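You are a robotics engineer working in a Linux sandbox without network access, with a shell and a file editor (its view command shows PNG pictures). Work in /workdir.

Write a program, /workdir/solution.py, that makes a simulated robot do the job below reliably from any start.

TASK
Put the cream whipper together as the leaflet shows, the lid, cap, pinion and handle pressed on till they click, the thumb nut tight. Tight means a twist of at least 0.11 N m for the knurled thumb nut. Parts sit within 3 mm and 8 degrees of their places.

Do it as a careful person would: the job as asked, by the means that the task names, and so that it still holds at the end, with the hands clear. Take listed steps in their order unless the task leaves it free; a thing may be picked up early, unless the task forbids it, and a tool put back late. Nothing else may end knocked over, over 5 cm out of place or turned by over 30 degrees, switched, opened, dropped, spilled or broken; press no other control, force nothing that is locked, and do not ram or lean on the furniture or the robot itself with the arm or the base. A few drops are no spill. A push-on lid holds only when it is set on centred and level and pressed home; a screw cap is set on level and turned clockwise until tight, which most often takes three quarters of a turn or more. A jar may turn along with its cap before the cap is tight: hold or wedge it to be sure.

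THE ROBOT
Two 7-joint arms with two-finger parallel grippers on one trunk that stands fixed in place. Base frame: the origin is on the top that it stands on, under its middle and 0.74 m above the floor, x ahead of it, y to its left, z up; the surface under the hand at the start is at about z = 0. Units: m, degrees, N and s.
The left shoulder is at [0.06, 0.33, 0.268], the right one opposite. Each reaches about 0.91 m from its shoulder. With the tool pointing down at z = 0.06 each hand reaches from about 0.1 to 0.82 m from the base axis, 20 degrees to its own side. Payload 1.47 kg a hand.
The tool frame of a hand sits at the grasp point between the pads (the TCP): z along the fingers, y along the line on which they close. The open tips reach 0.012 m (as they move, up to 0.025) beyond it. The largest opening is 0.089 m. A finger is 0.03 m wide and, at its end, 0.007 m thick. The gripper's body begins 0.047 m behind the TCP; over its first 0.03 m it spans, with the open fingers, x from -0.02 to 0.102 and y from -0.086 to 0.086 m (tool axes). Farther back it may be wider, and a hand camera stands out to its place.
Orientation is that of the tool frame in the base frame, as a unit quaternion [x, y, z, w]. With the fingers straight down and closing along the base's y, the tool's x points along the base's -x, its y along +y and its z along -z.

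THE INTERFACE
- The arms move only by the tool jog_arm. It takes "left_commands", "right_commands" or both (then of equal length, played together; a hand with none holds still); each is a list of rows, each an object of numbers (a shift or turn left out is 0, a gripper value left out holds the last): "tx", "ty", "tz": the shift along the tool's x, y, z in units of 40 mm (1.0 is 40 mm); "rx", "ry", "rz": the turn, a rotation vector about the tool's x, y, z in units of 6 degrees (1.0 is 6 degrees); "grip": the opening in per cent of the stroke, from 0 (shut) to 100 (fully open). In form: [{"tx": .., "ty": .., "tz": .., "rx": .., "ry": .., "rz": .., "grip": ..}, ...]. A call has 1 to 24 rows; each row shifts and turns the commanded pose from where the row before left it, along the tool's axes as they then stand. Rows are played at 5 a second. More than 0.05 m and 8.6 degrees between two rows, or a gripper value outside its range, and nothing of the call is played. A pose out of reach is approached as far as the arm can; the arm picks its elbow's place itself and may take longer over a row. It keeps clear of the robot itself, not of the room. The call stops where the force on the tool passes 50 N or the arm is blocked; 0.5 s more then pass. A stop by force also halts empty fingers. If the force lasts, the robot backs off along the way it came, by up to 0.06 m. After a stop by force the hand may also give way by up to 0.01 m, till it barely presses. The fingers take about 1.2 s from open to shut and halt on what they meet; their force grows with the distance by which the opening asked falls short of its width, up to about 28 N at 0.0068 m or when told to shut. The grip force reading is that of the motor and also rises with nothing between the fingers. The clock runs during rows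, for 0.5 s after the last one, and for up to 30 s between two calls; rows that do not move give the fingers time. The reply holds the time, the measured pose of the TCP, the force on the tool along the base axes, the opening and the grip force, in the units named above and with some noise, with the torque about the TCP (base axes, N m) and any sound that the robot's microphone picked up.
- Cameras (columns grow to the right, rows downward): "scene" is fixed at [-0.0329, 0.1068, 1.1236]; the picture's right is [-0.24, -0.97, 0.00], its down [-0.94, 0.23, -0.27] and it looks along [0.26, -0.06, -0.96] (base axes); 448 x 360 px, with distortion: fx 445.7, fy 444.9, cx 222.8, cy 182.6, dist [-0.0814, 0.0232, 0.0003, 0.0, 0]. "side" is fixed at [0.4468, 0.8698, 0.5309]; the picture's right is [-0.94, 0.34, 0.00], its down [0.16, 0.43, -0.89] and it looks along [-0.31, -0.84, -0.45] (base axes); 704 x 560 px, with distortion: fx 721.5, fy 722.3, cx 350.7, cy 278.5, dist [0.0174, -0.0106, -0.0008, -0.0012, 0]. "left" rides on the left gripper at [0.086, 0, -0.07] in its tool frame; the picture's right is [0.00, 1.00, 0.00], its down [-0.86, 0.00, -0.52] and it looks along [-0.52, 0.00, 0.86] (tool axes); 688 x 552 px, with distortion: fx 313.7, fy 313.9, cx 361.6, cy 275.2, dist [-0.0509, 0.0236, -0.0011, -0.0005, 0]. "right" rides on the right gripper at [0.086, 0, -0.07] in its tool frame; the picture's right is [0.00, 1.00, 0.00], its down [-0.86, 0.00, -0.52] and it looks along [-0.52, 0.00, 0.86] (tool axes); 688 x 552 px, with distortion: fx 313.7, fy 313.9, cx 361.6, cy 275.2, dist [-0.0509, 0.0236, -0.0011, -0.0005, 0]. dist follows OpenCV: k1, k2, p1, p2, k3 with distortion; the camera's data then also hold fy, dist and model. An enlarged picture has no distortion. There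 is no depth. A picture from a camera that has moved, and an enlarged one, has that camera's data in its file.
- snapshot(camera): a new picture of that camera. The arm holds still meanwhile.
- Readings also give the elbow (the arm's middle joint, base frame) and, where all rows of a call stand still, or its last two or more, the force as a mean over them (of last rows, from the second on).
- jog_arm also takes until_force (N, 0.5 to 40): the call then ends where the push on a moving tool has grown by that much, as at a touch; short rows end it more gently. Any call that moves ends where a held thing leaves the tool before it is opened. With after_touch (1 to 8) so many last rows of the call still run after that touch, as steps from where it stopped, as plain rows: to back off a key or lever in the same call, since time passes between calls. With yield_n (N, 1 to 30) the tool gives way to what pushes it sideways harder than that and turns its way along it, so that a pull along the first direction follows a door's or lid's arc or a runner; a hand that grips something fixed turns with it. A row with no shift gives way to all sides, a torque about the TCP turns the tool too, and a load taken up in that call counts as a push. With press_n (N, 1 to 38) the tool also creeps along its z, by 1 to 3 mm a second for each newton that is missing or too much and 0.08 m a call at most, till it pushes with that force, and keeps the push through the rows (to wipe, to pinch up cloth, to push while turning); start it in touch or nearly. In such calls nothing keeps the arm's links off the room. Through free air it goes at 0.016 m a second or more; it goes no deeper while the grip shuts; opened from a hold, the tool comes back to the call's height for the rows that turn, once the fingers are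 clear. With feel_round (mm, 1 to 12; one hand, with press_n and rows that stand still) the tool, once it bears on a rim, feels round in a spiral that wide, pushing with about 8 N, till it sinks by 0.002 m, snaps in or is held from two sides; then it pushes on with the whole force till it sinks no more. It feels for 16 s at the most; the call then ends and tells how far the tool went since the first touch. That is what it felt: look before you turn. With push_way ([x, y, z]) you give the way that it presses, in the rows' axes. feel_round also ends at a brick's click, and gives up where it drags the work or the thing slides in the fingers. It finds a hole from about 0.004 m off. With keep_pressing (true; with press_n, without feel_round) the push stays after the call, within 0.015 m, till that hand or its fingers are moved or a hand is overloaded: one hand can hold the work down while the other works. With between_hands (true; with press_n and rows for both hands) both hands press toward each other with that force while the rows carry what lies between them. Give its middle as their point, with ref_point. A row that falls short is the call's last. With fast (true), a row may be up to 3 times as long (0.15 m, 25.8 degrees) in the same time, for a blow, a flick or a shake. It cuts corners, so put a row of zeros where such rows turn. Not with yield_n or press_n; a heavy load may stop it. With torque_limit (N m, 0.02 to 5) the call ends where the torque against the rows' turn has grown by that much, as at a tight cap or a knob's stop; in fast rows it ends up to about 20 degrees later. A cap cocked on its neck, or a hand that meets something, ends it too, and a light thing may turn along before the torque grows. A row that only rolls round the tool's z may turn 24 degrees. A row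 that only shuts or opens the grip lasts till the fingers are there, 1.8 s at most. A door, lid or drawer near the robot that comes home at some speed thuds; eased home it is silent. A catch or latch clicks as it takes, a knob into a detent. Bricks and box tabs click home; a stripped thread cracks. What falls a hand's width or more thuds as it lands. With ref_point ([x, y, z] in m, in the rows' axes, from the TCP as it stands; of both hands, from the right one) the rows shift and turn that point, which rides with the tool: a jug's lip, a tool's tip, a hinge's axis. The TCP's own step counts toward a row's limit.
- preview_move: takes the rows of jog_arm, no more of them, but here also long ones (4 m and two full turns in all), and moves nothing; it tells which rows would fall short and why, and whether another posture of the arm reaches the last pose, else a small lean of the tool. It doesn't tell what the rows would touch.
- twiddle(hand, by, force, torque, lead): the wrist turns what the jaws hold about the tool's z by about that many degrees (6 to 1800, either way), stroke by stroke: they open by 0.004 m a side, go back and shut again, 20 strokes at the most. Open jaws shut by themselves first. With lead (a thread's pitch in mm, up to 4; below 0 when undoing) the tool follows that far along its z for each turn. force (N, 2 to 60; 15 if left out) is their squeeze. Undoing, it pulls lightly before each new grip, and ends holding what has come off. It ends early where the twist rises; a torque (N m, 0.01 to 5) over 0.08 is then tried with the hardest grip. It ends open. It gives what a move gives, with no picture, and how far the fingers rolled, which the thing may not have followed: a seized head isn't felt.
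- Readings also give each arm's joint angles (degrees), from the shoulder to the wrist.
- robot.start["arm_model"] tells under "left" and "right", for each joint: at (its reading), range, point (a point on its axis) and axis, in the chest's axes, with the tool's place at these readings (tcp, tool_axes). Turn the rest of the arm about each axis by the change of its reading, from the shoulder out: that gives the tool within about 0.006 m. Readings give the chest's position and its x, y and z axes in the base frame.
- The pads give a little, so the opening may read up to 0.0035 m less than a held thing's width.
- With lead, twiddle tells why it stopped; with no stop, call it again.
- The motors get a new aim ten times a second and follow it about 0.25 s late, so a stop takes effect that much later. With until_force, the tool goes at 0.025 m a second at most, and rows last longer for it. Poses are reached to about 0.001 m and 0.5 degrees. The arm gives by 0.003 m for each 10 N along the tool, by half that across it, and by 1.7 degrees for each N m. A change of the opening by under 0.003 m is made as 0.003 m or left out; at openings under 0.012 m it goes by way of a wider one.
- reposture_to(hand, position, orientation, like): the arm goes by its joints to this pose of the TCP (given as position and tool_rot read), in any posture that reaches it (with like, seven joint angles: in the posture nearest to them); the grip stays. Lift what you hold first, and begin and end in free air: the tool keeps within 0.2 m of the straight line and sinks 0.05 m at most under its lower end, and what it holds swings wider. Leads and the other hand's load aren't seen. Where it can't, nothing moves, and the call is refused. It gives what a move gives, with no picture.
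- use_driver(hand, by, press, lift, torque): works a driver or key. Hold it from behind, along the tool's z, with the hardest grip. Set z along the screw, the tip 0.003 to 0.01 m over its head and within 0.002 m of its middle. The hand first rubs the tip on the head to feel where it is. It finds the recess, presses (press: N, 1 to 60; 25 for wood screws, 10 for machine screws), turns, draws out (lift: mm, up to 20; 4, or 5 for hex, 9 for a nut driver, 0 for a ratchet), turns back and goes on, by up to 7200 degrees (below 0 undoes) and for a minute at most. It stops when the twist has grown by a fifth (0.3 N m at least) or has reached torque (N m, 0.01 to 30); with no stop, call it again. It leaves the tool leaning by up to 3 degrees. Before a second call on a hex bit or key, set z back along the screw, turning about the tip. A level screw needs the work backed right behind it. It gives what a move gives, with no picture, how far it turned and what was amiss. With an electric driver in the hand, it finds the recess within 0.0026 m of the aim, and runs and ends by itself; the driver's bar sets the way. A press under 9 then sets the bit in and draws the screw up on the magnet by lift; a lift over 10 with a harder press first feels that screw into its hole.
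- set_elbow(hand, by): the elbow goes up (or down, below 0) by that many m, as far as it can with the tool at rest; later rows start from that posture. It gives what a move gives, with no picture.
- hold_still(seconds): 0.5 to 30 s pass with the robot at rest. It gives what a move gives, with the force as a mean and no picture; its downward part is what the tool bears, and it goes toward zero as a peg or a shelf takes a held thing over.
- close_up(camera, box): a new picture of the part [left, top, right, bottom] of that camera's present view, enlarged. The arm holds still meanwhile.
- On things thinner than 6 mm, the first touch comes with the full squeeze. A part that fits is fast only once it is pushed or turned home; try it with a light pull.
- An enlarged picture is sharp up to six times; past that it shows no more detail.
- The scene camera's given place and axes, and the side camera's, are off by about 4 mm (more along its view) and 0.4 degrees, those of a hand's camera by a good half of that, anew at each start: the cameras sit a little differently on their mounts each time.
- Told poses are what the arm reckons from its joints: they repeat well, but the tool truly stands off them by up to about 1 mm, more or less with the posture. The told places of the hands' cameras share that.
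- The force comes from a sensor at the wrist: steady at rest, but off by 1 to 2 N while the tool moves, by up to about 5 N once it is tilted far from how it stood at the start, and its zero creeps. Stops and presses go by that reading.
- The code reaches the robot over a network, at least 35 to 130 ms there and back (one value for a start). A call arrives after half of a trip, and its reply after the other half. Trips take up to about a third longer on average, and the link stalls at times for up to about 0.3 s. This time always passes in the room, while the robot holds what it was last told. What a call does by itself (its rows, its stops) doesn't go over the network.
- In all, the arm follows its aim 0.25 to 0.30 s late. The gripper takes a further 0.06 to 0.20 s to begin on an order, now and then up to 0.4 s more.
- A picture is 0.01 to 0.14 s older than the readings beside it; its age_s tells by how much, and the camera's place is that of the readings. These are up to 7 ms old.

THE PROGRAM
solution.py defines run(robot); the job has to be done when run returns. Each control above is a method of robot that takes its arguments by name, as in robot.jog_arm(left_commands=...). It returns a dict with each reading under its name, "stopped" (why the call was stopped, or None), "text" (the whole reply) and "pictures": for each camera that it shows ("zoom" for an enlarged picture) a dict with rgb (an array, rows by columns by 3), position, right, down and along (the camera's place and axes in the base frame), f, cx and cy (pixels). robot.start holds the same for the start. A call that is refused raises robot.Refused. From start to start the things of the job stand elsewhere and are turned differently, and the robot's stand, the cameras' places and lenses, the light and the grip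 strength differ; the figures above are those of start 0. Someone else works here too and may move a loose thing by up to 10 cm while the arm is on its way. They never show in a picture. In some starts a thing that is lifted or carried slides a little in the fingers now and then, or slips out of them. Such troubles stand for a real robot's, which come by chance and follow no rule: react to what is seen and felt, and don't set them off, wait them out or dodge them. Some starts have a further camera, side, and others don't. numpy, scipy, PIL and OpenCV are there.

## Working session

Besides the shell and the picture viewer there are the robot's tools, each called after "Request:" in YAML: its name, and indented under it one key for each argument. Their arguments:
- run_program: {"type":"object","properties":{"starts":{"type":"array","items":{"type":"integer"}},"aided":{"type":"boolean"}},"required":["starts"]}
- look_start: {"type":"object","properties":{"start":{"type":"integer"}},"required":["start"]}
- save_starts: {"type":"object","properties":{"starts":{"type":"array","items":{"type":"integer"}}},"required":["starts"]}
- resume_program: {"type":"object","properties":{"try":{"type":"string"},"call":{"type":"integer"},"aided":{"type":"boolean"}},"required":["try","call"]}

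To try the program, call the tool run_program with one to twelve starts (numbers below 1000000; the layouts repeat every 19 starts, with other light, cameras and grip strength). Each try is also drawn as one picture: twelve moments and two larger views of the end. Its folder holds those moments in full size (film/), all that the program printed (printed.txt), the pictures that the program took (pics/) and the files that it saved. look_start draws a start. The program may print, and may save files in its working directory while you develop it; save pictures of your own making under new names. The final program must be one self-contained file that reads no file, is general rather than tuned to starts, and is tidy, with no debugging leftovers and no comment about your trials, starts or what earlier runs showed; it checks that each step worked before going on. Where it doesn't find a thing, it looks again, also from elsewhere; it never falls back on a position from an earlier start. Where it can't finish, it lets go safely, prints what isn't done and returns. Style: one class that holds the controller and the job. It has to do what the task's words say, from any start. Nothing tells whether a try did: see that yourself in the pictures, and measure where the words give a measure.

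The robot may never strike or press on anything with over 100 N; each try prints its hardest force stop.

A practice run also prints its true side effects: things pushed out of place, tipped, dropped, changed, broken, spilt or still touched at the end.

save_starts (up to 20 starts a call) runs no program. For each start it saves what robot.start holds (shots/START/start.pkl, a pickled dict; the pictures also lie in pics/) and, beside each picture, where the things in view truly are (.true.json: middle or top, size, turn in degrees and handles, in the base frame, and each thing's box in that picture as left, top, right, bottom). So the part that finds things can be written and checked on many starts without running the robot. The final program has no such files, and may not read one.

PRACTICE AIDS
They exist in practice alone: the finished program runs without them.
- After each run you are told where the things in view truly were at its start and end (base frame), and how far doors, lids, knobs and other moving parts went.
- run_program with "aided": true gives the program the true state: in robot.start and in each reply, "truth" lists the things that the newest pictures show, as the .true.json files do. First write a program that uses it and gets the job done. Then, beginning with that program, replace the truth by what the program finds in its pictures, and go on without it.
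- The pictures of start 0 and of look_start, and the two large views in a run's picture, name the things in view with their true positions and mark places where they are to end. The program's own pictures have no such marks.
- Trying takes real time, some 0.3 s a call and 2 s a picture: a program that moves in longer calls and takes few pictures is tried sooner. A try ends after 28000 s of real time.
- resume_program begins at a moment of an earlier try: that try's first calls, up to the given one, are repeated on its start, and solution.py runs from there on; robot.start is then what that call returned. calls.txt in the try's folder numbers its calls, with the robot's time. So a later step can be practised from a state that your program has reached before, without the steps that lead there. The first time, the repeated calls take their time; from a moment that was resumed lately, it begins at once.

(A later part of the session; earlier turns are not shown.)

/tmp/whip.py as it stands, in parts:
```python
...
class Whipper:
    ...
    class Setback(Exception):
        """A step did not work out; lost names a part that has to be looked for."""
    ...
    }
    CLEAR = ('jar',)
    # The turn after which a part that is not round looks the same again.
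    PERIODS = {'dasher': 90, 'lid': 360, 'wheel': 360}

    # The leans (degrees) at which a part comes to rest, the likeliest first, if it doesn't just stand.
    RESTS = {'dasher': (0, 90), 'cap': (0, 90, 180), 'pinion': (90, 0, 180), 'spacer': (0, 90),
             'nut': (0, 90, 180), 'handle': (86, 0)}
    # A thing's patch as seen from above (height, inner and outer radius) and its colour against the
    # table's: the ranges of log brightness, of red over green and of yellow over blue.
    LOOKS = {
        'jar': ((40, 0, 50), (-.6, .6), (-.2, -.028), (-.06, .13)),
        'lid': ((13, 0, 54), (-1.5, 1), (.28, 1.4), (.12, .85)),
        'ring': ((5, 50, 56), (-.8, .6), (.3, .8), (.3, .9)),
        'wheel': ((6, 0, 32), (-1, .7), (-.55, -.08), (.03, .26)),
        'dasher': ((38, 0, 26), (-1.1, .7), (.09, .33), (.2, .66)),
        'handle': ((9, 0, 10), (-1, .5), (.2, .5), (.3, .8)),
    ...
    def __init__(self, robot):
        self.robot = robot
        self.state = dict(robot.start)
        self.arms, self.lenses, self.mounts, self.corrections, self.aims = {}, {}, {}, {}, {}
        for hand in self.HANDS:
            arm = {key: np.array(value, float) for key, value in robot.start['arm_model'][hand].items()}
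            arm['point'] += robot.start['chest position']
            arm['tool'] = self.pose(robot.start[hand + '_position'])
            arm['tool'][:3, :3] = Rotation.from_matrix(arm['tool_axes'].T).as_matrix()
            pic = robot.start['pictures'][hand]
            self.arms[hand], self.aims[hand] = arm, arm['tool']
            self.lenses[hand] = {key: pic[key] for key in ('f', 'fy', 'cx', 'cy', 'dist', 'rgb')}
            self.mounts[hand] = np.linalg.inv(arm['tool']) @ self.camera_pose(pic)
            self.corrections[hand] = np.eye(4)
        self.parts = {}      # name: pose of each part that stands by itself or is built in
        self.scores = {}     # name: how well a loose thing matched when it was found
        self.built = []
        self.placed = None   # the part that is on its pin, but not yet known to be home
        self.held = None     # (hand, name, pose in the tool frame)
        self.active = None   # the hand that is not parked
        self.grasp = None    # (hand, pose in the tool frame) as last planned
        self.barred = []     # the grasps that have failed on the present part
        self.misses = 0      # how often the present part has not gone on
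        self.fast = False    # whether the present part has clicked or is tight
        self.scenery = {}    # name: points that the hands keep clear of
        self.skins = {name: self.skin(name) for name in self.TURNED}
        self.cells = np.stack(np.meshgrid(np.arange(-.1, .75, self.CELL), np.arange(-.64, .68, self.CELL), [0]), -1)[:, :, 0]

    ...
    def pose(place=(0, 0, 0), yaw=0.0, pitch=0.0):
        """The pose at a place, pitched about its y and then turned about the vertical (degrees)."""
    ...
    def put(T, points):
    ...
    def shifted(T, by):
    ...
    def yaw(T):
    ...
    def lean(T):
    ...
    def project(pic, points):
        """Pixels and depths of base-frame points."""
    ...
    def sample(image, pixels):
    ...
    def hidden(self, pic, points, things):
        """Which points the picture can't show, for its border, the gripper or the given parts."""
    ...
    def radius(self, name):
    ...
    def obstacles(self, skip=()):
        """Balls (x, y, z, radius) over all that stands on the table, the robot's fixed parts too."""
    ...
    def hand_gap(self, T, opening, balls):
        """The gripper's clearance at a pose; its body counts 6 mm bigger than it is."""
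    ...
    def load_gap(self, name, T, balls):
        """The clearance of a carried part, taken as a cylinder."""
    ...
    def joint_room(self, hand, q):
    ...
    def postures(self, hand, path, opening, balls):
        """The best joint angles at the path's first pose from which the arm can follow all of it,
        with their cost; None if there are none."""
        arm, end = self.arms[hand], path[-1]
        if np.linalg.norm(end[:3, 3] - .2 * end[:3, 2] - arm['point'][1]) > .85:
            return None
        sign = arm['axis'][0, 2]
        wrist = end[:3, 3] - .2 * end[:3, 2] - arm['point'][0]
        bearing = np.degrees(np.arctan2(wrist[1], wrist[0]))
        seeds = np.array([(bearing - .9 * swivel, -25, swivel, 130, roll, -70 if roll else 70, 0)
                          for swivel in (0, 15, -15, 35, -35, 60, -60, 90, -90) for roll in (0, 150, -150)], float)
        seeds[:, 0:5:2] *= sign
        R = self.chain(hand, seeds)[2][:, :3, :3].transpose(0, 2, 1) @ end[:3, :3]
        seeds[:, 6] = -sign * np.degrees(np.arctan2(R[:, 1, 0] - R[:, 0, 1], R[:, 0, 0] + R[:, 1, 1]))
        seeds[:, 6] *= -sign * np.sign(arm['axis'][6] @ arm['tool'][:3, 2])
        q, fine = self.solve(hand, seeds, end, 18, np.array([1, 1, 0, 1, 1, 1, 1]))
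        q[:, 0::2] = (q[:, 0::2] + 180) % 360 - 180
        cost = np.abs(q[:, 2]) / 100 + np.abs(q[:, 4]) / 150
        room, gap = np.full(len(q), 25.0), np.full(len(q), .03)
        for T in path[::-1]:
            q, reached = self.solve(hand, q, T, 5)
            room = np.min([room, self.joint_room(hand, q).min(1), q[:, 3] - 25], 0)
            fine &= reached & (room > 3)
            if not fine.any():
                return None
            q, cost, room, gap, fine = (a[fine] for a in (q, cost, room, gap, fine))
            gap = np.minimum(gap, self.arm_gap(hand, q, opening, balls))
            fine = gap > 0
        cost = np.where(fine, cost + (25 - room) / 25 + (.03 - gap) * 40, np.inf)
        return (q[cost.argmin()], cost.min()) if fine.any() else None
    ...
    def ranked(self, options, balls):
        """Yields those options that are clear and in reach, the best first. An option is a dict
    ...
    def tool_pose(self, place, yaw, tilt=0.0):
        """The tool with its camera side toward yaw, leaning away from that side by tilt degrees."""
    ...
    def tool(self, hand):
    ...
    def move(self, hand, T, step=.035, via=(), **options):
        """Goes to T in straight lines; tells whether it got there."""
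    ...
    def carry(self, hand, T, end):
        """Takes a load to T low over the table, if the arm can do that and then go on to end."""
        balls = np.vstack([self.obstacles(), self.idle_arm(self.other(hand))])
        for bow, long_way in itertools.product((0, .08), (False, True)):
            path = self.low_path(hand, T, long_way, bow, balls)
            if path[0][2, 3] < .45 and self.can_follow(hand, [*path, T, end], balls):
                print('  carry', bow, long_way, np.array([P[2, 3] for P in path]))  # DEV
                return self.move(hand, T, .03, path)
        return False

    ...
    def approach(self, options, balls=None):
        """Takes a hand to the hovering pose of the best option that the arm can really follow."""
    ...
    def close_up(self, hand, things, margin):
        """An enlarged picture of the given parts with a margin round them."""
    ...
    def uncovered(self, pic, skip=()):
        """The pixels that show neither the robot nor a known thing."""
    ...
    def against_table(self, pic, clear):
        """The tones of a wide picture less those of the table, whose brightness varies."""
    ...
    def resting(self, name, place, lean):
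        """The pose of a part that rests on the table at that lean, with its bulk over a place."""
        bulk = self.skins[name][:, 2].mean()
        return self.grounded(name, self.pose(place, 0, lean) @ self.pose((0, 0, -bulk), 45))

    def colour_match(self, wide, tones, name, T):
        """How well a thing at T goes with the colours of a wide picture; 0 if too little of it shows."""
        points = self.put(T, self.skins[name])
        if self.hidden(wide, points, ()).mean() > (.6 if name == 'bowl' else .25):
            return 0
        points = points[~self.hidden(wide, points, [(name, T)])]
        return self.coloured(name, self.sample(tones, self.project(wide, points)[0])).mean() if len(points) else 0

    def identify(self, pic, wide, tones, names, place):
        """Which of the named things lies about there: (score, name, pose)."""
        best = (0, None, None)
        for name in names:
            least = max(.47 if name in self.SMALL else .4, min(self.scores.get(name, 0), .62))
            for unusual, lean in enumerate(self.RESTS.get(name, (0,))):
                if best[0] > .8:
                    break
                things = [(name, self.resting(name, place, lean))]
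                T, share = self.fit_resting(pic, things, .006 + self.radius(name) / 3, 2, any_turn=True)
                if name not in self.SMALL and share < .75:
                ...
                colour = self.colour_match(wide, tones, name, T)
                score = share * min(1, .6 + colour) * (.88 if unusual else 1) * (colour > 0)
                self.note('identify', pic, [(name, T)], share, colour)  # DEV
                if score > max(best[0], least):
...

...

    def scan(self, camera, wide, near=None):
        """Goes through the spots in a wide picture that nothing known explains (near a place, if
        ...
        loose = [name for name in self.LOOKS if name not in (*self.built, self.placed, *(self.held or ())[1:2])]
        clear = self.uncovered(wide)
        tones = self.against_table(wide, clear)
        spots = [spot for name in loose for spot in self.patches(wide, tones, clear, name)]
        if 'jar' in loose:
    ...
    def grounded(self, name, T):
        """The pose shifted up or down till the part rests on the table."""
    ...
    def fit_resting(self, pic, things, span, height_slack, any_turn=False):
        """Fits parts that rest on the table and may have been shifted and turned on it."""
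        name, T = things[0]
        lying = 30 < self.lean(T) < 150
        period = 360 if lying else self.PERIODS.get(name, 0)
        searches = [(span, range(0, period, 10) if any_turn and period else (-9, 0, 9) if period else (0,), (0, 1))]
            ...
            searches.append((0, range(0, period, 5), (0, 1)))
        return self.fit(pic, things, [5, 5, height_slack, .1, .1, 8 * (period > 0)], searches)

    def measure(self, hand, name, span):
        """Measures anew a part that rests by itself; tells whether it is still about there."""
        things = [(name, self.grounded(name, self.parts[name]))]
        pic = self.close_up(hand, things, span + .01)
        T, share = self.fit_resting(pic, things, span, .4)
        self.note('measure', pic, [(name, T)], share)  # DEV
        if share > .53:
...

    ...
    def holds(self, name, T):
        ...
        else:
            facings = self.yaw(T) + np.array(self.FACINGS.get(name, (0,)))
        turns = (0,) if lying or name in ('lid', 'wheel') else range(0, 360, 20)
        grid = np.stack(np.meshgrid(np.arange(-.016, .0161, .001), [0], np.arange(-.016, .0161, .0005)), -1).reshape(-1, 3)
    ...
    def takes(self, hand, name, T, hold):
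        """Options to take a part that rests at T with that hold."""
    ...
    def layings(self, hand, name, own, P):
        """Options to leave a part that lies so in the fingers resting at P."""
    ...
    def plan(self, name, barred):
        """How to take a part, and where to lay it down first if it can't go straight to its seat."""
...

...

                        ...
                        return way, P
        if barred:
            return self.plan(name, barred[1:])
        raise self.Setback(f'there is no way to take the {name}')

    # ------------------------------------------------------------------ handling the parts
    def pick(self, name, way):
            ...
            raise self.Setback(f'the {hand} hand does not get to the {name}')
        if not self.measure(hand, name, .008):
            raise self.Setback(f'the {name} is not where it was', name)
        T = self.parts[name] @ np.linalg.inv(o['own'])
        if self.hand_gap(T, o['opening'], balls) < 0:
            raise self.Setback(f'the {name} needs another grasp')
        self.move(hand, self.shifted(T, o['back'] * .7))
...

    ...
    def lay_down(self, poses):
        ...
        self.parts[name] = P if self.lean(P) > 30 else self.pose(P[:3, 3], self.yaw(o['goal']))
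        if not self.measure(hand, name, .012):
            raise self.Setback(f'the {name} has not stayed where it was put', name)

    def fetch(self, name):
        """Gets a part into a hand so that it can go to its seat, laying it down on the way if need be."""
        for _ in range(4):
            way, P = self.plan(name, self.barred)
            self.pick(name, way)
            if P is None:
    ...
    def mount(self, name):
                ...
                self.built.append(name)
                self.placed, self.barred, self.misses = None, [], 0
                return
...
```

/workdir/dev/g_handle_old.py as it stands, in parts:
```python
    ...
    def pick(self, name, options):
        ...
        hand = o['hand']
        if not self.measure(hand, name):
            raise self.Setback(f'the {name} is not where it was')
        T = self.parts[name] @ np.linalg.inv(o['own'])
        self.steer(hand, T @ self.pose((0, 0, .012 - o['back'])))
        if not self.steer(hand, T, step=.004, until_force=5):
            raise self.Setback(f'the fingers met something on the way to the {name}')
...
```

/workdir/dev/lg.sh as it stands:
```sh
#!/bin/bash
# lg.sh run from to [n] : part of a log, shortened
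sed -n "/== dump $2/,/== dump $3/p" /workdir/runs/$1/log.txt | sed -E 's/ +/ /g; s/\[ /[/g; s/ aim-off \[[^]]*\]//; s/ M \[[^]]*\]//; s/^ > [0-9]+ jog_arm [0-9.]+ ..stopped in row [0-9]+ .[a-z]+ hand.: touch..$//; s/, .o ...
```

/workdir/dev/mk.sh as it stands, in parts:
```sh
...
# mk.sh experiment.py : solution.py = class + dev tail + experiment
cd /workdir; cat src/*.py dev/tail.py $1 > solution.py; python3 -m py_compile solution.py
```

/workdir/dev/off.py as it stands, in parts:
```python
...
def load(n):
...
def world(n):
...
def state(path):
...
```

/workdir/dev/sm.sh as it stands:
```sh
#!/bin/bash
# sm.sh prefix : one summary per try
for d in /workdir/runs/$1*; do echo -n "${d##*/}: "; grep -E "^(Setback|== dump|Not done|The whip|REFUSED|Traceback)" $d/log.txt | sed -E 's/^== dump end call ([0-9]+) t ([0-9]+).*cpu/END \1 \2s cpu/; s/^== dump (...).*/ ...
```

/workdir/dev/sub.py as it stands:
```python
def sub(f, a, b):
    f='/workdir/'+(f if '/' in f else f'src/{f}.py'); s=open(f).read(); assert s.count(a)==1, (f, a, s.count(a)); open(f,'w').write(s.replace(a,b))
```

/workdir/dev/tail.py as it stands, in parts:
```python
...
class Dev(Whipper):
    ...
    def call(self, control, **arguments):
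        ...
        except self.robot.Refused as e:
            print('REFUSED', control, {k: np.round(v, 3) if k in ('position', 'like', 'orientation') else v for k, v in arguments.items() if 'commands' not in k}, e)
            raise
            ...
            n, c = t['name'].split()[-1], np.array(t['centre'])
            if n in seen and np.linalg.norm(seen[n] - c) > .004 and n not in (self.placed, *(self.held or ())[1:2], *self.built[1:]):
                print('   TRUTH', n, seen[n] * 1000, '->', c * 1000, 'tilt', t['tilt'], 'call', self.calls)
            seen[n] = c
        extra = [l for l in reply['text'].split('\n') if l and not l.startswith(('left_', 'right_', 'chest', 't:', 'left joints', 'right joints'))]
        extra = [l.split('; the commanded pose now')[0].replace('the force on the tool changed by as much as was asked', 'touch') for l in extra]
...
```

```bash
cd /workdir; sed -i 's/| tr .\\n. . . | cut -c1-${2:-420}; echo; done/| tr "\\n" " " | cut -c1-${2:-420}; done/' dev/sm.sh; dev/sm.sh 027 500; python3 dev/slips.py 'runs/027_*'
```

```text
027_start44: das rin lid cap pin !pinion has not stayed where it was put. spa whe nut han 15xREF !left hand does not get to a place for the handle. 18xREF !left hand does not get to a place for the handle. 18xREF !left hand does not get to a place for the handle. 18xREF !left hand does not get to a place for the handle. 18xREF !left hand does not get to a place for the handle. 18xREF !left hand does not get to a place for the handle. 18xREF !left hand does not get to a place for the handle. 18xREF !left hand
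027_start45: das rin lid cap pin spa whe nut !nut has slipped out of the fingers. 11x!nut is not where it was. Not done: nut, handle. END 543 753s cpu 120 
027_start46: das !dasher has slipped out of the fingers. rin !ring has slipped out of the fingers. 11x!ring is not found. Not done: ring, lid, cap, pinion, spacer, wheel, nut, handle. END 790 1112s cpu 279 
027_start49: das rin lid cap pin spa whe nut han The whipper is put together. END 459 800s cpu 125 
027_start51: das rin lid cap pin !pinion has slipped out of the fingers. 11xSetback: there is no way to take the pinion. Not done: pinion, spacer, wheel, nut, handle. END 271 405s cpu 476 
027_start54: das rin lid cap pin !pinion has not stayed where it was put. spa whe nut han The whipper is put together. END 509 916s cpu 131 
027_start44 grips 10 slides 0
027_start45 grips 9 slides 1
  nut +-1.0s   from [229, -217] to [215, -145] lean 0.0
027_start46 grips 3 slides 0
  dasher +-1.0s   from [398, 198] to [357, 125] lean 0.1
  ring +-1.0s   from [449, 383] to None lean 
027_start49 grips 11 slides 0
027_start51 grips 5 slides 1
  pinion +-1.0s   from [324, 84] to None lean 
027_start54 grips 13 slides 0
```

```bash
cd /workdir; dev/lg.sh 027_start44 handle end 12 230; echo; dev/lg.sh 027_start45 nut end 22 170; echo; dev/lg.sh 027_start46 ring end 16 200;  echo; dev/lg.sh 027_start51 pinion end 24 200
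```

```text
== dump handle call 400 t 740.4 cpu 111
k130_measure_handle s89 at [155.16 89.55 6.89] lean 86.0 yaw 81.8 ERR [1.54 0.41 -0.32] tilt 86
 gripped handle off [-0.39 0.27 -0.37] tilt 20 l t 760.7 F [0.5, -0.2, -0.1] w 0.0199
k131_load_handle s81 at [157.66 98.23 44.29] lean 85.9 yaw 81.6 own [-43.18 0.13 39.76] change [-3.38 0.13 1.03] rot [1.33 -0.07 -0. ] ERR [1.26 -0.96 -0.9 ] tilt 86
REFUSED reposture_to {'hand': 'left', 'position': array([0.42, -0.06, 0.35]), 'like': array([28.6 , -16.15, 9.62, 132.19, -104.42, -1.52, -97.08])} it found no way there; nothing moved
REFUSED reposture_to {'hand': 'left', 'position': array([0.54, -0.09, 0.49]), 'like': array([25.66, -0.24, 6.47, 102.73, -100.97, -6.7 , -100.13])} it found no way there; nothing moved
REFUSED reposture_to {'hand': 'left', 'position': array([0.55, -0.16, 0.6 ]), 'like': array([29.82, 10.28, 6.75, 80.04, -100.52, -8.29, -90.26])} it found no way there; nothing moved
REFUSED reposture_to {'hand': 'left', 'position': array([0.45, -0.15, 0.36]), 'like': array([94.32, 5.66, -32.46, 108.99, -69.47, 47.12, 77.35])} it found no way there; nothing moved
REFUSED reposture_to {'hand': 'left', 'position': array([0.21, 0.1 , 0.26]), 'like': array([121.11, 10.44, -43.5 , 117.67, -23.36, 113.68, 152.12])} it found no way there; nothing moved
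REFUSED reposture_to {'hand': 'left', 'position': array([0.48, -0.13, 0.41]), 'like': array([72.24, -1.93, -22.62, 113.62, -84.72, 22.22, 42.93])} it found no way there; nothing moved
REFUSED reposture_to {'hand': 'left', 'position': array([0.55, 0.01, 0.41]), 'like': array([28.16, -10.37, 7.47, 121.21, -65.25, 23.86, -52.03])} it found no way there; nothing moved
REFUSED reposture_to {'hand': 'left', 'position': array([0.55, 0.04, 0.42]), 'like': array([27.03, -14.61, 5.14, 124.9 , -65.95, 21.26, -53.66])} it found no way there; nothing moved

== dump nut call 365 t 532.8 cpu 88
 TRUTH paddle [682. 590. 5.] -> [682. 680. 5.] tilt 0 call 370
k119_measure_nut s78 at [228.57 -217.36 -0.22] lean 0.0 yaw 45.0 ERR [0.57 0.64 -0.72] tilt 0
 gripped nut off [-0.07 0. -0.18] tilt 0 l t 561.8 F [0.3, 0.0, 0.2] w 0.0241
k120_load_nut s94 at [229.47 -217.82 39.19] lean 0.4 yaw 45.0 own [-1.69 0.07 33.91] change [-1.61 0.07 0.39] rot [-0.29 0.34 -0. ] ERR [0.42 0.16 -1.31] tilt 0
 carry 0 False [0.07 0.07 0.07 0.07 0.07 0.07 0.07 0.12 0.15 0.19 0.21 0.21 0.21]
Setback: the nut has slipped out of the fingers.
 TRUTH nut [229. -218. 48.] -> [213. -148. 8.] tilt 180 call 385
spot nut [0.21 -0.15 0. ] 0.92 ['handle', 'nut']
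k121_identify_nut s85 at [214.56 -147.88 -0.73] lean 0.0 yaw 45.0
 -> nut 0.85
k122_measure_nut s49 at [214.8 -145.16 -0.1 ] lean 0.0 yaw 45.0 ERR [1.8 2.84 -0.6 ] tilt 180
Setback: the nut is not where it was.
spot nut [0.22 -0.15 0. ] 0.95 ['handle', 'nut']
k123_identify_nut s83 at [214.57 -147.89 -0.31] lean 0.0 yaw 45.0
 -> nut 0.83
k124_measure_nut s50 at [215.59 -145.87 0.01] lean 0.0 yaw 45.0 ERR [2.59 2.13 -0.49] tilt 180
Setback: the nut is not where it was.
spot nut [0.21 -0.15 0. ] 0.92 ['handle', 'nut']
k125_identify_nut s81 at [214.65 -147.88 0.12] lean 0.0 yaw 45.0
 -> nut 0.81
k126_measure_nut s51 at [215.49 -145.93 -0.02] lean 0.0 yaw 45.0 ERR [2.49 2.07 -0.52] tilt 180

== dump ring call 144 t 203.1 cpu 55
 TRUTH paddle [682. 630. 5.] -> [682. 540. 5.] tilt 0 call 146
 TRUTH paddle [682. 540. 5.] -> [682. 630. 5.] tilt 0 call 146
 TRUTH paddle [682. 630. 5.] -> [682. 540. 5.] tilt 0 call 147
 TRUTH paddle [682. 540. 5.] -> [682. 630. 5.] tilt 0 call 147
 TRUTH paddle [682. 630. 5.] -> [682. 540. 5.] tilt 0 call 148
 TRUTH paddle [682. 540. 5.] -> [682. 630. 5.] tilt 0 call 148
 TRUTH paddle [682. 630. 5.] -> [682. 540. 5.] tilt 0 call 149
 TRUTH paddle [682. 540. 5.] -> [682. 630. 5.] tilt 0 call 149
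 TRUTH paddle [682. 630. 5.] -> [682. 540. 5.] tilt 0 call 150
 TRUTH paddle [682. 540. 5.] -> [682. 630. 5.] tilt 0 call 150
k085_measure_ring s95 at [449.13 383.16 -0.15] lean 0.0 yaw 45.0 ERR [-0.87 0.16 -0.9 ] tilt 0
 TRUTH paddle [682. 630. 5.] -> [682. 540. 5.] tilt 0 call 151
 TRUTH paddle [682. 540. 5.] -> [682. 630. 5.] tilt 0 call 151
 TRUTH paddle [682. 630. 5.] -> [682. 540. 5.] tilt 0 call 152
 TRUTH paddle [682. 540. 5.] -> [682. 630. 5.] tilt 0 call 152

== dump pinion call 239 t 324.1 cpu 62
 TRUTH paddle [682. 480. 5.] -> [682. 390. 5.] tilt 0 call 241
 TRUTH paddle [682. 390. 5.] -> [682. 480. 5.] tilt 0 call 242
 TRUTH paddle [682. 480. 5.] -> [682. 390. 5.] tilt 0 call 242
k083_measure_pinion s67 at [323.73 84.13 9.49] lean 90.0 yaw 140.5 ERR [0.92 -0.96 -0.51] tilt 90
 gripped pinion off [0.68 -0.21 -0.28] tilt 20 r t 350.7 F [-0.2, 0.2, 0.8] w 0.0197
k084_load_pinion s70 at [315.61 90.46 47.29] lean 90.1 yaw 140.5 own [-15.92 -0.41 28.94] change [-0.85 -0.41 0.46] rot [-0.07 -0.12 0. ] ERR [0.79 -0.66 -0.72] tilt 90
 carry 0 False [0.07 0.07 0.08 0.08 0.08 0.08 0.08 0.08 0.08 0.07 0.07]
Setback: the pinion has slipped out of the fingers.
 TRUTH pinion [304. 100. 47.] -> [232. 91. 10.] tilt 90 call 259
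 TRUTH handle [236. 115. 9.] -> [353. 323. 9.] tilt 86 call 259
 TRUTH handle [353. 323. 9.] -> [456. 245. 9.] tilt 86 call 260
 TRUTH handle [456. 245. 9.] -> [465. 210. 9.] tilt 86 call 261
spot nut [0.23 0.09 0. ] 0.97 ['handle', 'pinion', 'nut']
k085_identify_nut s32 at [231.19 90.99 -0.21] lean 0.0 yaw 45.0
k086_identify_nut s42 at [228.57 78.64 12.75] lean 90.0 yaw 69.0
k087_identify_nut s28 at [231.8 89.9 14.77] lean 180.0 yaw -45.0
k088_identify_handle s33 at [202.64 98.52 7.63] lean 86.0 yaw -16.0
k089_identify_handle s35 at [234.58 86.92 -0.3 ] lean 0.0 yaw 45.0
k090_identify_pinion s69 at [220.09 96.41 9.72] lean 90.0 yaw -23.5
k091_identify_pinion s30 at [232.55 90.1 -0.13] lean 0.0 yaw 45.0
k092_identify_pinion s30 at [241.37 83.84 28.09] lean 180.0 yaw -45.0
 -> pinion 0.69
Setback: there is no way to take the pinion.
```

```bash
cd /workdir; cat > /tmp/ed.py <<'EOF'
from sub import sub
sub('dev/tail.py', """            raise
        seen =""", """            raise
        except self.Setback:
            print('   SLIP', self.calls, control, self.state['t'], 'at', self.tool(self.active)[:3, 3] * 1000, self.state.get('heard'))
            raise
        if control == 'reposture_to':
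            q = np.array(reply[arguments['hand'] + '_joint angles'])
            if np.abs(q - arguments['like']).max() > 25 or q[5] < 0: print('   POSTURE', self.calls, arguments['hand'], q.round(), np.round(arguments['like']))
        seen =""")
sub('dev/tail.py', "if n in seen and np", "if n in seen and n != 'paddle' and np")
sub('dev/tail.py', "('left_', 'right_', 'chest',", "('head pan', 'left_', 'right_', 'chest',")
sub('dev/tail.py', "print('REFUSED', control,", "print('REFUSED', self.calls, control, np.round(self.state[arguments.get('hand', 'left') + '_joint angles']),")
EOF
PYTHONPATH=dev python3 /tmp/ed.py; sed -n '400,420p' runs/027_start44/calls.txt | tr '\n' ';'; export OMP_NUM_THREADS=1 OPENBLAS_NUM_THREADS=1; cat > /tmp/t.py <<'EOF'
from off import *
w=state('027_start44/state_handle'); w.state={}
way,P=w.plan('handle',[])
print(way['hand'], P[:3,3], w.lean(P), w.parts['handle'][:3,3])
balls=w.obstacles(['handle'])
for i,o in zip(range(2),w.ranked(w.takes(way['hand'],'handle',w.parts['handle'],way['hold']),balls)): print('take',o['joints'],o['cost'])
for i,o in zip(range(5),w.ranked(w.layings(way['hand'],'handle',way['hold']['own'],P),balls)): print('lay',o['joints'],o['cost'],180-w.lean(o['tool']),w.yaw(o['tool']))
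w=state('025_start54/state_pinion'); w.state={}
way,P=w.plan('pinion',[])
balls=w.obstacles(['pinion'])
for i,o in zip(range(2),w.ranked(w.takes(way['hand'],'pinion',w.parts['pinion'],way['hold']),balls)): print('take',o['joints'],o['cost'])
EOF
cd dev; python3 /tmp/t.py 2>&1 || PYTHONPATH=. python3 /tmp/t.py
```

```text
400 743.3 s close_up;401 748.7 s reposture_to;402 750.6 s reposture_to;403 752.5 s reposture_to;404 752.5 s preview_move;405 753.9 s jog_arm;406 755.7 s jog_arm;407 755.7 s close_up;408 756.9 s jog_arm;409 759.3 s jog_arm;410 760.7 s jog_arm;411 761.8 s jog_arm;412 763.2 s jog_arm;413 763.3 s close_up;414 765.8 s jog_arm;415 768.1 s jog_arm;416 770.3 s jog_arm;417 771.7 s jog_arm;418 775.2 s reposture_to;419 776.8 s jog_arm;420 779.5 s jog_arm;Traceback (most recent call last):
  File "/tmp/t.py", line 1, in <module>
    from off import *
ModuleNotFoundError: No module named 'off'Traceback (most recent call last):
  File "/tmp/t.py", line 1, in <module>
    from off import *
  File "/workdir/dev/off.py", line 2, in <module>
    import sys,glob,json,pickle,numpy as np,cv2
ModuleNotFoundError: No module named 'cv2'
```

```bash
cd /workdir; echo 'export OMP_NUM_THREADS=1 OPENBLAS_NUM_THREADS=1 PYTHONPATH=/workdir/dev:$PYTHONPATH' > dev/env; . dev/env; python3 /tmp/t.py
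```

```text
left [0.22 0.12 0.  ] 0.0 [0.15 0.09 0.01]
take [  43.14  -32.85   -6.77  146.05 -163.13  -59.12  -72.92] 2.760487452279948
lay [  -6.23   18.52   43.23  111.86   14.3   115.13 -153.55] 0.5303208277328965 66.00404996469256 -14.999999999999998
lay [120.59  12.41 -43.49 118.58 -22.23 111.08 151.69] 0.5349702572635833 66.00404996469256 -105.00000000000001
lay [ -23.81    3.82   42.94  126.78   31.22  108.04 -151.36] 0.6170807669322991 66.00404996469256 14.99999999999997
lay [-113.37   29.34  122.25  148.5    32.37   84.61 -128.67] 0.7496357272860803 66.00404996469256 45.0
lay [ -76.39   19.47  101.62  130.75   21.42   96.86 -137.35] 1.62001685183174 59.00404996469257 14.999999999999977
take [  42.1   -29.4     0.99  142.04 -171.45  -60.42  -47.86] 3.216432240638878
```

```bash
cd /workdir; for r in 027_start46 025_start49; do sed -n '/ring has slipped/,/ring is not found/p' runs/$r/log.txt | grep -v -E "paddle|head pan" | sed -E 's/ +/ /g' | cut -c1-110 | head -14; done; ls runs/027_start46/pics | grep -v -E "json|zoom" | head -22 | tr '\n' ' '; ls runs/025_start49/pics | grep -v -E "json|zoom" | head -22 | tr '\n' ' '; cat dev/t_rest.py | head -30
```

```text
Setback: the ring has slipped out of the fingers.
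 TRUTH ring [449. 383. 44.] -> [328. 80. 47.] tilt 51 call 159
spot ring [0.33 0.06 0. ] 0.48 ['ring']
k087_identify_ring s16 at [340.04 82.13 0.52] lean 0.0 yaw 45.0
 -> None 0
spot spacer [0.23 0.24 0. ] 0.78 ['handle', 'pinion', 'nut', 'spacer']
k088_identify_spacer s28 at [227.51 245.55 0.07] lean 0.0 yaw 45.0
k089_identify_spacer s70 at [228.14 244.03 10.73] lean 90.0 yaw 96.9
k090_identify_handle s36 at [224.36 272. 7.6 ] lean 86.0 yaw -74.6
k091_identify_handle s32 at [228.71 248.42 -0.07] lean 0.0 yaw 45.0
k092_identify_pinion s35 at [224.69 260.61 10.38] lean 90.0 yaw -84.0
k093_identify_pinion s37 at [229.09 248.57 0.31] lean 0.0 yaw 45.0
k094_identify_pinion s40 at [226.84 248.64 27.57] lean 180.0 yaw -45.0
k095_identify_nut s41 at [228.16 250.28 -0.1 ] lean 0.0 yaw 45.0
Setback: the ring has slipped out of the fingers.
 TRUTH ring [229. 321. 231.] -> [158. 300. 51.] tilt 121 call 147
spot ring [0.13 0.3 0. ] 0.7 ['ring']
k136_identify_ring s21 at [124.84 297.55 -0.73] lean 0.0 yaw -0.0
 -> None 0
spot ring [0.13 0.32 0. ] 0.48 ['ring']
k137_identify_ring s12 at [133.69 323.54 0.13] lean 0.0 yaw 0.0
 -> None 0
spot ring [0.13 0.32 0. ] 0.67 ['ring']
k138_identify_ring s15 at [131.25 317.12 -0.27] lean 0.0 yaw 0.0
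 -> None 0
spot ring [0.13 0.3 0. ] 0.64 ['ring']
k139_identify_ring s14 at [132.69 300. 0.04] lean 0.0 yaw -0.0
 -> None 0
000_left.png 000_right.png 000_scene.png 000_side.png 006_left.png 028_left.png 038_left.png 047_right.png 140_left.png 195_left.png 202_left.png 208_left.png 214_left.png 222_right.png 231_right.png 240_left.png 245_left.png 250_left.png 255_left.png 261_right.png 267_right.png 273_left.png 000_left.png 000_right.png 000_scene.png 000_side.png 006_left.png 032_left.png 049_left.png 060_right.png 182_left.png 186_left.png 192_left.png 196_left.png 204_right.png 208_right.png 215_left.png 220_left.png 225_left.png 230_left.png 236_right.png 241_right.png 246_left.png 251_left.png # fit_resting on saved measure / whipper pictures, with a disturbed prior
from off import *
import time,re,collections
from multiprocessing import Pool
w=state('024_start39/state_dasher')
def shrink(p,T,name):
    d=w.project(p,w.middle(name,T))[1]; k=w.DETAIL/(p['f']/d)
    if k<.95:
        p=dict(p,rgb=cv2.resize(p['rgb'],None,fx=k,fy=k,interpolation=cv2.INTER_AREA),f=p['f']*k,cx=(p['cx']+.5)*k-.5,cy=(p['cy']+.5)*k-.5)
        if 'fy' in p: p['fy']*=k
    return p
def one(f):
    p=load(f); th=[(n,np.array(T)) for n,T in p['things']]; name,T=th[0]; p=shrink(p,T,name)
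    w.parts={n:np.array(P) for n,P in p['others']}; w.held=None
    ref,s0=w.fit_resting(p,th,.008,.5); out=[]
    rng=np.random.default_rng(len(f)+int(re.search(r'k(\d+)',f)[1]))
    for big in (0,1):
        d=rng.uniform(-1,1,3)*[1,1,0]*(.004,.016)[big]; a=rng.uniform(-1,1)*(3,25)[big]
        c=w.middle(name,T); M=w.pose(c+d,a)@w.pose(-c); t0=time.time()
        P,s=w.fit_resting(p,[(n,M@Q) for n,Q in th],.008,.5)
        per=360 if 30<w.lean(T)<150 else w.PERIODS.get(name,0)
        out.append((s,np.linalg.norm(P[:3,3]-ref[:3,3])*1e3,abs((w.yaw(P)-w.yaw(ref)+per/2)%per-per/2) if per else 0,time.time()-t0))
    return f.split('_',2)[2][:-4],f,p['share'],s0,np.linalg.norm(ref[:3,3]-T[:3,3])*1e3,out
fs=[]
for d in sorted(glob.glob(sys.argv[1])):
    per=collections.Counter()
    for f in sorted(glob.glob(d+'/k*_measure_*.png')+glob.glob(d+'/k*_whipper_*.png')):
        n=f.split('_',2)[2]; per[n]+=1
        if per[n]<=(5 if 'whip' in n else 2) and json.load(open(f[:-3]+'json'))['share']>.4: fs.append(f)
cv2.setNumThreads(1)
```

```bash
cd /workdir; for r in 027_start44 027_start54; do grep -v -E "paddle|head pan" runs/$r/log.txt | grep -B4 -A9 "has not stayed" | grep -v identify | sed -E 's/ +/ /g; s/ M \[[^]]*\]//' | cut -c1-170; done; grep -h -E "laid handle|lined up handle|touch handle" runs/027_start{49,54}/log.txt | sed -E 's/ +/ /g' | cut -c1-150
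```

```text
k086_load_pinion s74 at [383.3 322.51 42.6 ] lean 13.8 yaw -91.8 own [-16.95 0.54 28.58] change [ 0.14 0.06 -0.02] rot [-0.37 0.24 0. ] ERR [ 0.96 0.11 -0.81] tilt 14
 > 254 jog_arm 363.2 ['stopped in row 5 (left hand): touch']
 laid pinion short 0.0000 lean 14 tilt 56 l t 363.2 F [0.8, -0.3, 0.7] w 0.0196
k087_measure_pinion s36 at [382.67 322.5 0.03] lean 0.0 yaw -91.4 ERR [0.67 0.5 0.03] tilt 0
Setback: the pinion has not stayed where it was put.
spot pinion [0.38 0.32 0. ] 1.0 ['handle', 'pinion', 'nut']
 > 281 jog_arm 411.5 ['stopped in row 5 (right hand): touch']
 laid pinion short 0.0000 lean 14 tilt 56 r t 411.5 F [-0.2, -0.1, 0.8] w 0.0187
 TRUTH pinion [380. 180. 16.] -> [382. 177. 14.] tilt 0 call 282
k088_measure_pinion s41 at [382.65 177.1 -0.11] lean 0.0 yaw 179.3 ERR [ 0.65 0.1 -0.11] tilt 0
Setback: the pinion has not stayed where it was put.
spot pinion [0.38 0.18 0. ] 0.99 ['handle', 'pinion', 'nut']
 laid handle short 0.0000 lean 7 tilt 38 l t 725.3 F [-0.3, 0.6, 2.0] M [-0.04, -0.05, -0.03] w 0.02
 lined up handle miss [ 0.16 0.01 19.55] aim-off [-0.01 -0.16 -0.45] tilt 1 r t 768.7 F [0.4, 1.3, 0.3] M [-0.19, 0.07, -0.01] w 0.02
 touch handle miss [ 0.06 0.01 -0.85] aim-off [-0.11 -0.16 1.15] tilt 1 r t 771.1 F [0.2, 0.8, 2.4] M [-0.21, 0.11, 0.0] w 0.02
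 laid handle short 0.0000 lean 86 tilt 20 l t 811.4 F [0.5, 0.8, 2.5] M [-0.03, 0.16, 0.02] w 0.0202
 laid handle short 0.0000 lean 7 tilt 48 l t 842.0 F [0.9, 0.4, 0.9] M [-0.07, 0.12, 0.08] w 0.0187
 lined up handle miss [ 0.16 0.55 19.4 ] aim-off [ 0.09 0.23 -0.59] tilt 2 r t 881.6 F [-0.1, 0.7, 0.1] M [-0.09, -0.02, 0.0] w 0.0202
 touch handle miss [ 0.07 1.02 12.4 ] aim-off [0. 0. 0.] tilt 2 r t 883.3 F [-0.3, 0.9, -0.1] M [-0.13, -0.04, 0.0] w 0.0202
```

```bash
cd /workdir; . dev/env; cat > /tmp/ed.py <<'EOF'
from sub import sub
sub('a_head', """    # A thing's patch as seen""", """    # The leans at which a dropped part may be propped against something else.
    PROPS = {'ring': (20, 40, 55, 70, 82)}
    # A thing's patch as seen""")
sub('f_find', "self.pose((0, 0, -bulk), 45))", "self.pose((0, 0, -bulk), 45 if name == 'dasher' else 90))")
sub('f_find', """        \"\"\"How well a thing at T goes with the colours of a wide picture; 0 if too little of it shows.\"\"\"
        points = self.put(T, self.skins[name])
        if self.hidden(wide, points, ()).mean() > (.6 if name == 'bowl' else .25):
            return 0
""", """        \"\"\"How well a thing at T goes with the colours of a wide picture; -1 if too little of it shows.\"\"\"
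        points = self.put(T, self.skins[name])
        if self.hidden(wide, points, ()).mean() > (.6 if name == 'bowl' else .25):
            return -1
""")
sub('f_find', ".mean() if len(points) else 0", ".mean() if len(points) else -1")
sub('f_find', "enumerate(self.RESTS.get(name, (0,))):", "enumerate(self.RESTS.get(name, (0,)) + self.PROPS.get(name, ())):")
sub('f_find', "(.88 if unusual else 1) * (colour > 0)", "(.88 if unusual else 1) * (colour > 0)")
sub('f_find', """    def scan(self, camera, wide, near=None):""", """    def forget_moved(self, wide, tones, names):
        \"\"\"Drops those of the named parts that a wide picture shows to be gone from their places.\"\"\"
        for name in self.parts.keys() & names:
            pixels = self.project(wide, self.put(self.parts[name], self.skins[name]))[0]
            match = self.colour_match(wide, tones, name, self.parts[name])
            print('  still there', name, round(match, 2))  # DEV
            if 0 <= match < .1 and self.sample(self.uncovered(wide, [name]), pixels).mean() > .6:
                del self.parts[name]
                self.scores.pop(name, None)

    def scan(self, camera, wide, near=None):""")
sub('f_find', """        clear = self.uncovered(wide)
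        tones = self.against_table(wide, clear)
        spots""", """        tones = self.against_table(wide, self.uncovered(wide))
        if near is not None:
            self.forget_moved(wide, tones, self.STEPS.keys() & loose)
        clear = self.uncovered(wide)
        spots""")
sub('f_look', """        lying = 30 < self.lean(T) < 150
        period""", """        lying = 8 < self.lean(T) < 172
        give = 8 if lying and name in self.PROPS else .1
        period""")
sub('f_look', "[5, 5, height_slack, .1, .1, 8 * (period > 0)]", "[5, 5, height_slack, give, give, 8 * (period > 0)]")
sub('f_look', """    def measure(self, hand, name, span):
        \"\"\"Measures anew a part that rests by itself; tells whether it is still about there.\"\"\"
        things = [(name, self.grounded(name, self.parts[name]))]
        pic = self.close_up(hand, things, span + .01)
        T, share = self.fit_resting(pic, things, span, .4)
""", """    def measure(self, hand, name):
        \"\"\"Measures anew a loose part, and which way up it is; tells whether it is still about there.\"\"\"
        last = self.grounded(name, self.parts[name])
        pic = self.close_up(hand, [(name, last)], .018)
        T, share = self.fit_resting(pic, [(name, last)], .008, .4)
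        for lean in self.RESTS.get(name, ()):
            if share < .7 and abs(lean - self.lean(last)) > 30:
                things = [(name, self.resting(name, self.middle(name, last), lean))]
                P, other = self.fit_resting(pic, things, .008, .4, any_turn=True)
                T, share = (P, other) if other > max(share + .1, .62) else (T, share)
""")
sub('h_handle', """        if not self.measure(hand, name, .008):
            raise self.Setback(f'the {name} is not where it was', name)
        T = self.parts[name] @ np.linalg.inv(o['own'])
        if self.hand_gap(T, o['opening'], balls) < 0:
""", """        if not self.measure(hand, name):
            raise self.Setback(f'the {name} is not where it was', name)
        T = self.parts[name] @ np.linalg.inv(o['own'])
        if abs(self.lean(T) - self.lean(o['tool'])) > 15 or self.hand_gap(T, o['opening'], balls) < 0:
""")
sub('h_handle', """        if not self.measure(hand, name, .012):
            raise self.Setback(f'the {name} has not stayed where it was put', name)
""", "")
sub('h_handle', """    def fetch(self, name):
        \"\"\"Gets a part into a hand so that it can go to its seat, laying it down on the way if need be.\"\"\"
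        for _ in range(4):
            way, P = self.plan(name, self.barred)
""", """    def nudge(self, name):
        \"\"\"Pushes a loose part toward more room with the shut fingers.\"\"\"
        points, balls = self.put(self.parts[name], self.skins[name]), self.obstacles([name])
        middle = points.mean(0) * [1, 1, 0]
        options = []
        for bearing in range(0, 360, 20):
            ahead, aside = self.pose(yaw=bearing)[:3, :2].T
            rooms = [self.load_gap(name, self.shifted(self.parts[name], k * ahead), balls) for k in (.02, .04, .07)]
            behind = middle + (((points - middle) @ ahead).min() - .014) * ahead
            for side, tilt, shift in itertools.product((90, -90), (0, -20, 25, 45), (0, .008, -.008)):
                tip = behind + shift * aside + [0, 0, .004 + .0155 * np.sin(np.radians(abs(tilt)))]
                tool = self.tool_pose(tip, bearing + side, tilt) @ self.pose((0, 0, -self.tip(0)))
                if min(rooms) > 0 and all(self.hand_gap(self.shifted(tool, k * ahead), 0, balls) > .001 for k in (.04, .07)):
                    cost = abs(tilt) / 40 + 50 * abs(shift) - 60 * min(rooms[-1], .08)
                    options += [dict(hand=hand, tool=tool, opening=0, back=np.array([0, 0, .05]), ahead=ahead, cost=cost)
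                                for hand in self.HANDS]
        o = self.approach(options)
        if o and self.move(o['hand'], o['tool'], step=.004, until_force=4):
            self.move(o['hand'], self.shifted(o['tool'], .07 * o['ahead']), step=.004, until_force=4)

    def fetch(self, name):
        \"\"\"Gets a part into a hand so that it can go to its seat, laying it down on the way if need be.\"\"\"
        for _ in range(4):
            way, P = self.plan(name, self.barred)
            if not way:
                self.cramped += 1
                if self.cramped > 1:
                    self.nudge(name)
                raise self.Setback(f'there is no room to take the {name}', name)
""")
sub('g_grasp', """        if barred:
            return self.plan(name, barred[1:])
        raise self.Setback(f'there is no way to take the {name}')
""", """        return self.plan(name, barred[1:]) if barred else (None, None)
""")
sub('g_grasp', """        turns = (0,) if lying or name in ('lid', 'wheel') else range(0, 360, 20)""",
 """        turns = (0,) if name in ('lid', 'wheel') else range(0, 360, 180 if lying else 20)""")
sub('a_init', """        self.fast = False """, """        self.cramped = 0     # how often there was no room to take the present part
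        self.fast = False """)
sub('i_job', "self.placed, self.barred, self.misses = None, [], 0", "self.placed, self.barred, self.misses, self.cramped = None, [], 0, 0")
sub('d_plan', """        seeds = np.array([(bearing - .9 * swivel, -25, swivel, 130, roll, -70 if roll else 70, 0)
                          for swivel in (0, 15, -15, 35, -35, 60, -60, 90, -90) for roll in (0, 150, -150)], float)
""", """        seeds = np.array([(bearing - .9 * swivel, -25, swivel, 130, roll, 70, 0)
                          for swivel in (0, 15, -15, 35, -35, 60, -60, 90, -90) for roll in (0, 80, -80)], float)
""")
sub('d_plan', "self.joint_room(hand, q).min(1), q[:, 3] - 25], 0)", "self.joint_room(hand, q).min(1), q[:, 3] - 25, q[:, 5] - 10], 0)")
sub('e_move', "return self.move(hand, T, .03, path)", "return self.move(hand, T, .02, path)")
EOF
python3 /tmp/ed.py; cat > dev/t_ring.py <<'EOF'
from off import *
import time
for run,ks in (('027_start46',None),('025_start49',None)):
    w=state(run+'/state_ring'); w.held=None; w.parts.pop('ring',None)
    for f in sorted(glob.glob(f'/workdir/runs/{run}/k*_identify_ring.png'))[1:7]:
        p=load(f); T0=np.array(p['things'][0][1])
        if p['share']>.5: continue
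        t=time.time(); out=[]
        for lean in (0,)+w.PROPS['ring']:
            T,s=w.fit_resting(p,[('ring',w.resting('ring',T0[:3,3]*[1,1,0],lean))],.006+w.radius('ring')/3,2,any_turn=True)
            if s<.75: T,s=w.fit_resting(p,[('ring',T)],.008,2)
            out.append((s,lean,T))
        s,lean,T=max(out,key=lambda o:o[0])
        print(run,f[-22:-18],[round(o[0],2) for o in out],w.middle('ring',T)*1000,round(w.lean(T)),'low',w.put(T,w.skins['ring'])[:,2].min().round(4),round(time.time()-t,1))
EOF
python3 dev/t_ring.py; python3 dev/t_plan.py "range(19)" 2>&1 | sed -E 's/ [0-9]+s//g; s/\([-0-9.]+,[-0-9.]+,/(/g; s/ s14.0//' | cut -c1-250
```

```text
027_start46 k087 [0.18, 0.17, 0.36, 0.82, 0.29, 0.3] [329.08  79.79  45.68] 51 low -0.0008 8.1
027_start46 k098 [0.29, 0.42, 0.93, 0.93, 0.26, 0.21] [328.02  80.28  45.4 ] 51 low -0.0011 7.5
027_start46 k100 [0.14, 0.15, 0.3, 0.46, 0.29, 0.3] [328.16  77.79  45.04] 54 low -0.0031 9.3
027_start46 k101 [0.2, 0.23, 0.25, 0.31, 0.3, 0.32] [329.18  69.91  57.55] 82 low 0.0005 10.4
027_start46 k104 [0.35, 0.38, 0.28, 0.34, 0.25, 0.23] [275.5   69.94  22.84] 16 low 0.0035 9.0
027_start46 k106 [0.11, 0.13, 0.29, 0.82, 0.34, 0.26] [330.11  80.62  45.55] 51 low -0.0009 8.4
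025_start49 k136 [0.21, 0.33, 0.23, 0.4, 0.52, 0.16] [152.32 301.11  49.14] 64 low -0.0037 7.5
025_start49 k137 [0.11, 0.19, 0.31, 0.53, 0.58, 0.39] [157.33 296.79  56.61] 63 low 0.0041 6.7
025_start49 k138 [0.16, 0.24, 0.47, 0.41, 0.37, 0.21] [149.05 307.71  41.05] 41 low 0.0012 7.2
025_start49 k139 [0.14, 0.21, 0.29, 0.4, 0.29, 0.22] [157.25 302.42  51.11] 58 low 0.0011 7.1
025_start49 k140 [0.13, 0.17, 0.31, 0.55, 0.33, 0.24] [148.92 307.03  45.09] 53 low -0.0023 6.9
025_start49 k141 [0.15, 0.14, 0.2, 0.48, 0.3, 0.57] [ 91.78 265.4   57.25] 82 low 0.0002 5.4
layout 0 | das l10/10 | rin l10>(L0) r0/0 | lid r0/0 | cap l0/0 | pin l10>(L90) l20>(L0) l10/10 | spa r20/20 | whe l0/0 | nut r0/0 | han r50>(L86) l20>(L0) l0/0
layout 2 | das l10/10 | rin l0/0 | lid l0/0 | cap l10/10 | pin l60>(L0) l10/10 | spa l0/0 | whe r20>(L0) l0/0 | nut l0/0 | han r20>(L86) l30>(L0) l0/0
layout 3 | das r0/0 | rin l0/0 | lid l0/0 | cap r0/0 | pin r20>(L0) r10/10 | spa l0/0 | whe r0/0 | nut r0/0 | han l20>(L86) l40>(L0) l0/0
layout 4 | das l0/0 | rin l0/0 | lid l0/0 | cap l10/10 | pin r10>(L90) l20>(L0) r10/10 | spa r0/0 | whe l0/0 | nut l0/0 | han l10>(L86) l20>(L0) l0/0
layout 6 | das l0/0 | rin l0/0 | lid l0/0 | cap l20/20 | pin l55>(L0) l10/10 | spa r0/0 | whe r10/10 | nut l0/0 | han r20>(L0) r0/0
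layout 5 | das r0/0 | rin l0/0 | lid l0/0 | cap r0/0 | pin r10>(L90) l20>(L0) r10/10 | spa l0/0 | whe r30>(L0) r0/0 | nut l0/0 | han r10>(L86) l30>(L0) l0/0
layout 7 | das r0/0 | rin l0/0 | lid r0/0 | cap l0/0 | pin l20>(L0) l10/10 | spa r0/0 | whe r0/0 | nut l0/0 | han l60/26
layout 8 | das l0/0 | rin l0/0 | lid l0/0 | cap r0/0 | pin l55>(L0) l10/10 | spa r0/0 | whe r0/0 | nut l0/0 | han r0>(L86) l40>(L0) l0/0
layout 10 | das r0/0 | rin l0/0 | lid r0/0 | cap l0/0 | pin r20>(L0) r10/10 | spa r10/10 | whe r20/20 | nut l0/0 | han l40>(L0) r0/0
layout 9 | das l20/20 | rin r0/0 | lid l0/0 | cap r0/0 | pin r20>(L90) l60>(L0) r10/10 | spa l0/0 | whe r20/20 | nut r0/0 | han l10>(L86) l40>(L0) r0/0
layout 11 | das r0/0 | rin r0/0 | lid l0/0 | cap l0/0 | pin r20>(L0) r10/10 | spa r0/0 | whe r0/0 | nut l0/0 | han r60/26
layout 12 | das r0/0 | rin l0/0 | lid r0/0 | cap l0/0 | pin r20>(L0) r10/10 | spa l0/0 | whe r10/10 | nut r0/0 | han l40>(L0) l0/0
layout 13 | das l0/0 | rin l0/0 | lid r0/0 | cap l0/0 | pin r20>(L0) l10/10 | spa l0/0 | whe r0/0 | nut r0/0 | han r40>(L0) r0/0
layout 14 | das l0/0 | rin r0/0 | lid l0/0 | cap r0/0 | pin l55>(L0) l10/10 | spa l0/0 | whe r0/0 | nut r0/0 | han l60/26
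layout 15 | das r0/0 | rin r0/0 | lid l0/0 | cap l0/0 | pin r20>(L0) r10/10 | spa r0/0 | whe r20/20 | nut r0/0 | han l20>(L0) r0/0
layout 17 | das r0/0 | rin l0/0 | lid l0/0 | cap r10/10 | pin l20>(L0) r10/10 | spa r0/0 | whe r0/0 | nut l40>(L0) l0/0 | han l60/26
layout 18 | das r0/0 | rin l0/0 | lid l0/0 | cap r0/0 | pin l20>(L0) r10/10 | spa l0/0 | whe r20/20 | nut l0/0 | han l60/26
multiprocessing.pool.RemoteTraceback: 
"""
Traceback (most recent call last):
  File "/workdir/dev/t_plan.py", line 14, in one
    own=way['hold']['own']; tool=w.parts[name]@np.linalg.inv(own)
        ~~~^^^^^^^^
TypeError: 'NoneType' object is not subscriptable
"""

The above exception was the direct cause of the following exception:

Traceback (most recent call last):
  File "/workdir/dev/t_plan.py", line 27, in <module>
    Pool(2).map(one,eval(sys.argv[1]),1)
    ~~~~~~~~~~~^^^^^^^^^^^^^^^^^^^^^^^^^
TypeError: 'NoneType' object is not subscriptable
```

```bash
cd /workdir; . dev/env; sed -i "s/                own=way\['hold'\]/                if not way: raise w.Setback('x')\n&/" dev/t_plan.py; python3 dev/t_plan.py "(1,16)" 2>&1 | sed -E 's/\([-0-9.]+,[-0-9.]+,/(/g; s/ s14.0//' | cut -c1-250; python3 - <<'EOF'
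from off import *
for n in (1,16):
    w=world(n); print(n,{k:(w.middle(k,T)[:2]*1000).round().astype(int).tolist()+[round(w.yaw(T))] for k,T in w.parts.items()})
EOF
```

```text
layout 1 | das l20/20 5s | rin l0/0 4s | lid l0/0 1s | cap l0/0 1s | pin r20>(L0) l10/10 5s | spa r0/0 3s | whe FAIL 4s | nut l0/0 1s | han r0>(L86) r60/26 7s
layout 16 | das r0/0 2s | rin l0/0 2s | lid l0/0 0s | cap l0/0 2s | pin FAIL 52s | spa r0/0 3s | whe r10/10 1s | nut r0/0 1s | han r60/26 1s
1 {'jar': [296, 96, 125], 'dasher': [221, 271, -87], 'ring': [271, 428, 175], 'spacer': [154, 82, 160], 'wheel': [123, -14, -84], 'lid': [308, -87, -165], 'cap': [458, -112, -171], 'pinion': [348, 240, -156], 'nut': [454, 9, 91], 'handle': [83, 101, 124]}
16 {'jar': [135, 48, -18], 'dasher': [450, 206, -40], 'ring': [377, 480, -129], 'spacer': [397, -46, 88], 'wheel': [118, -161, 44], 'lid': [393, -201, -155], 'cap': [299, -63, -174], 'pinion': [184, 157, -87], 'nut': [358, -343, 11], 'handle': [273, 45, -17]}
```

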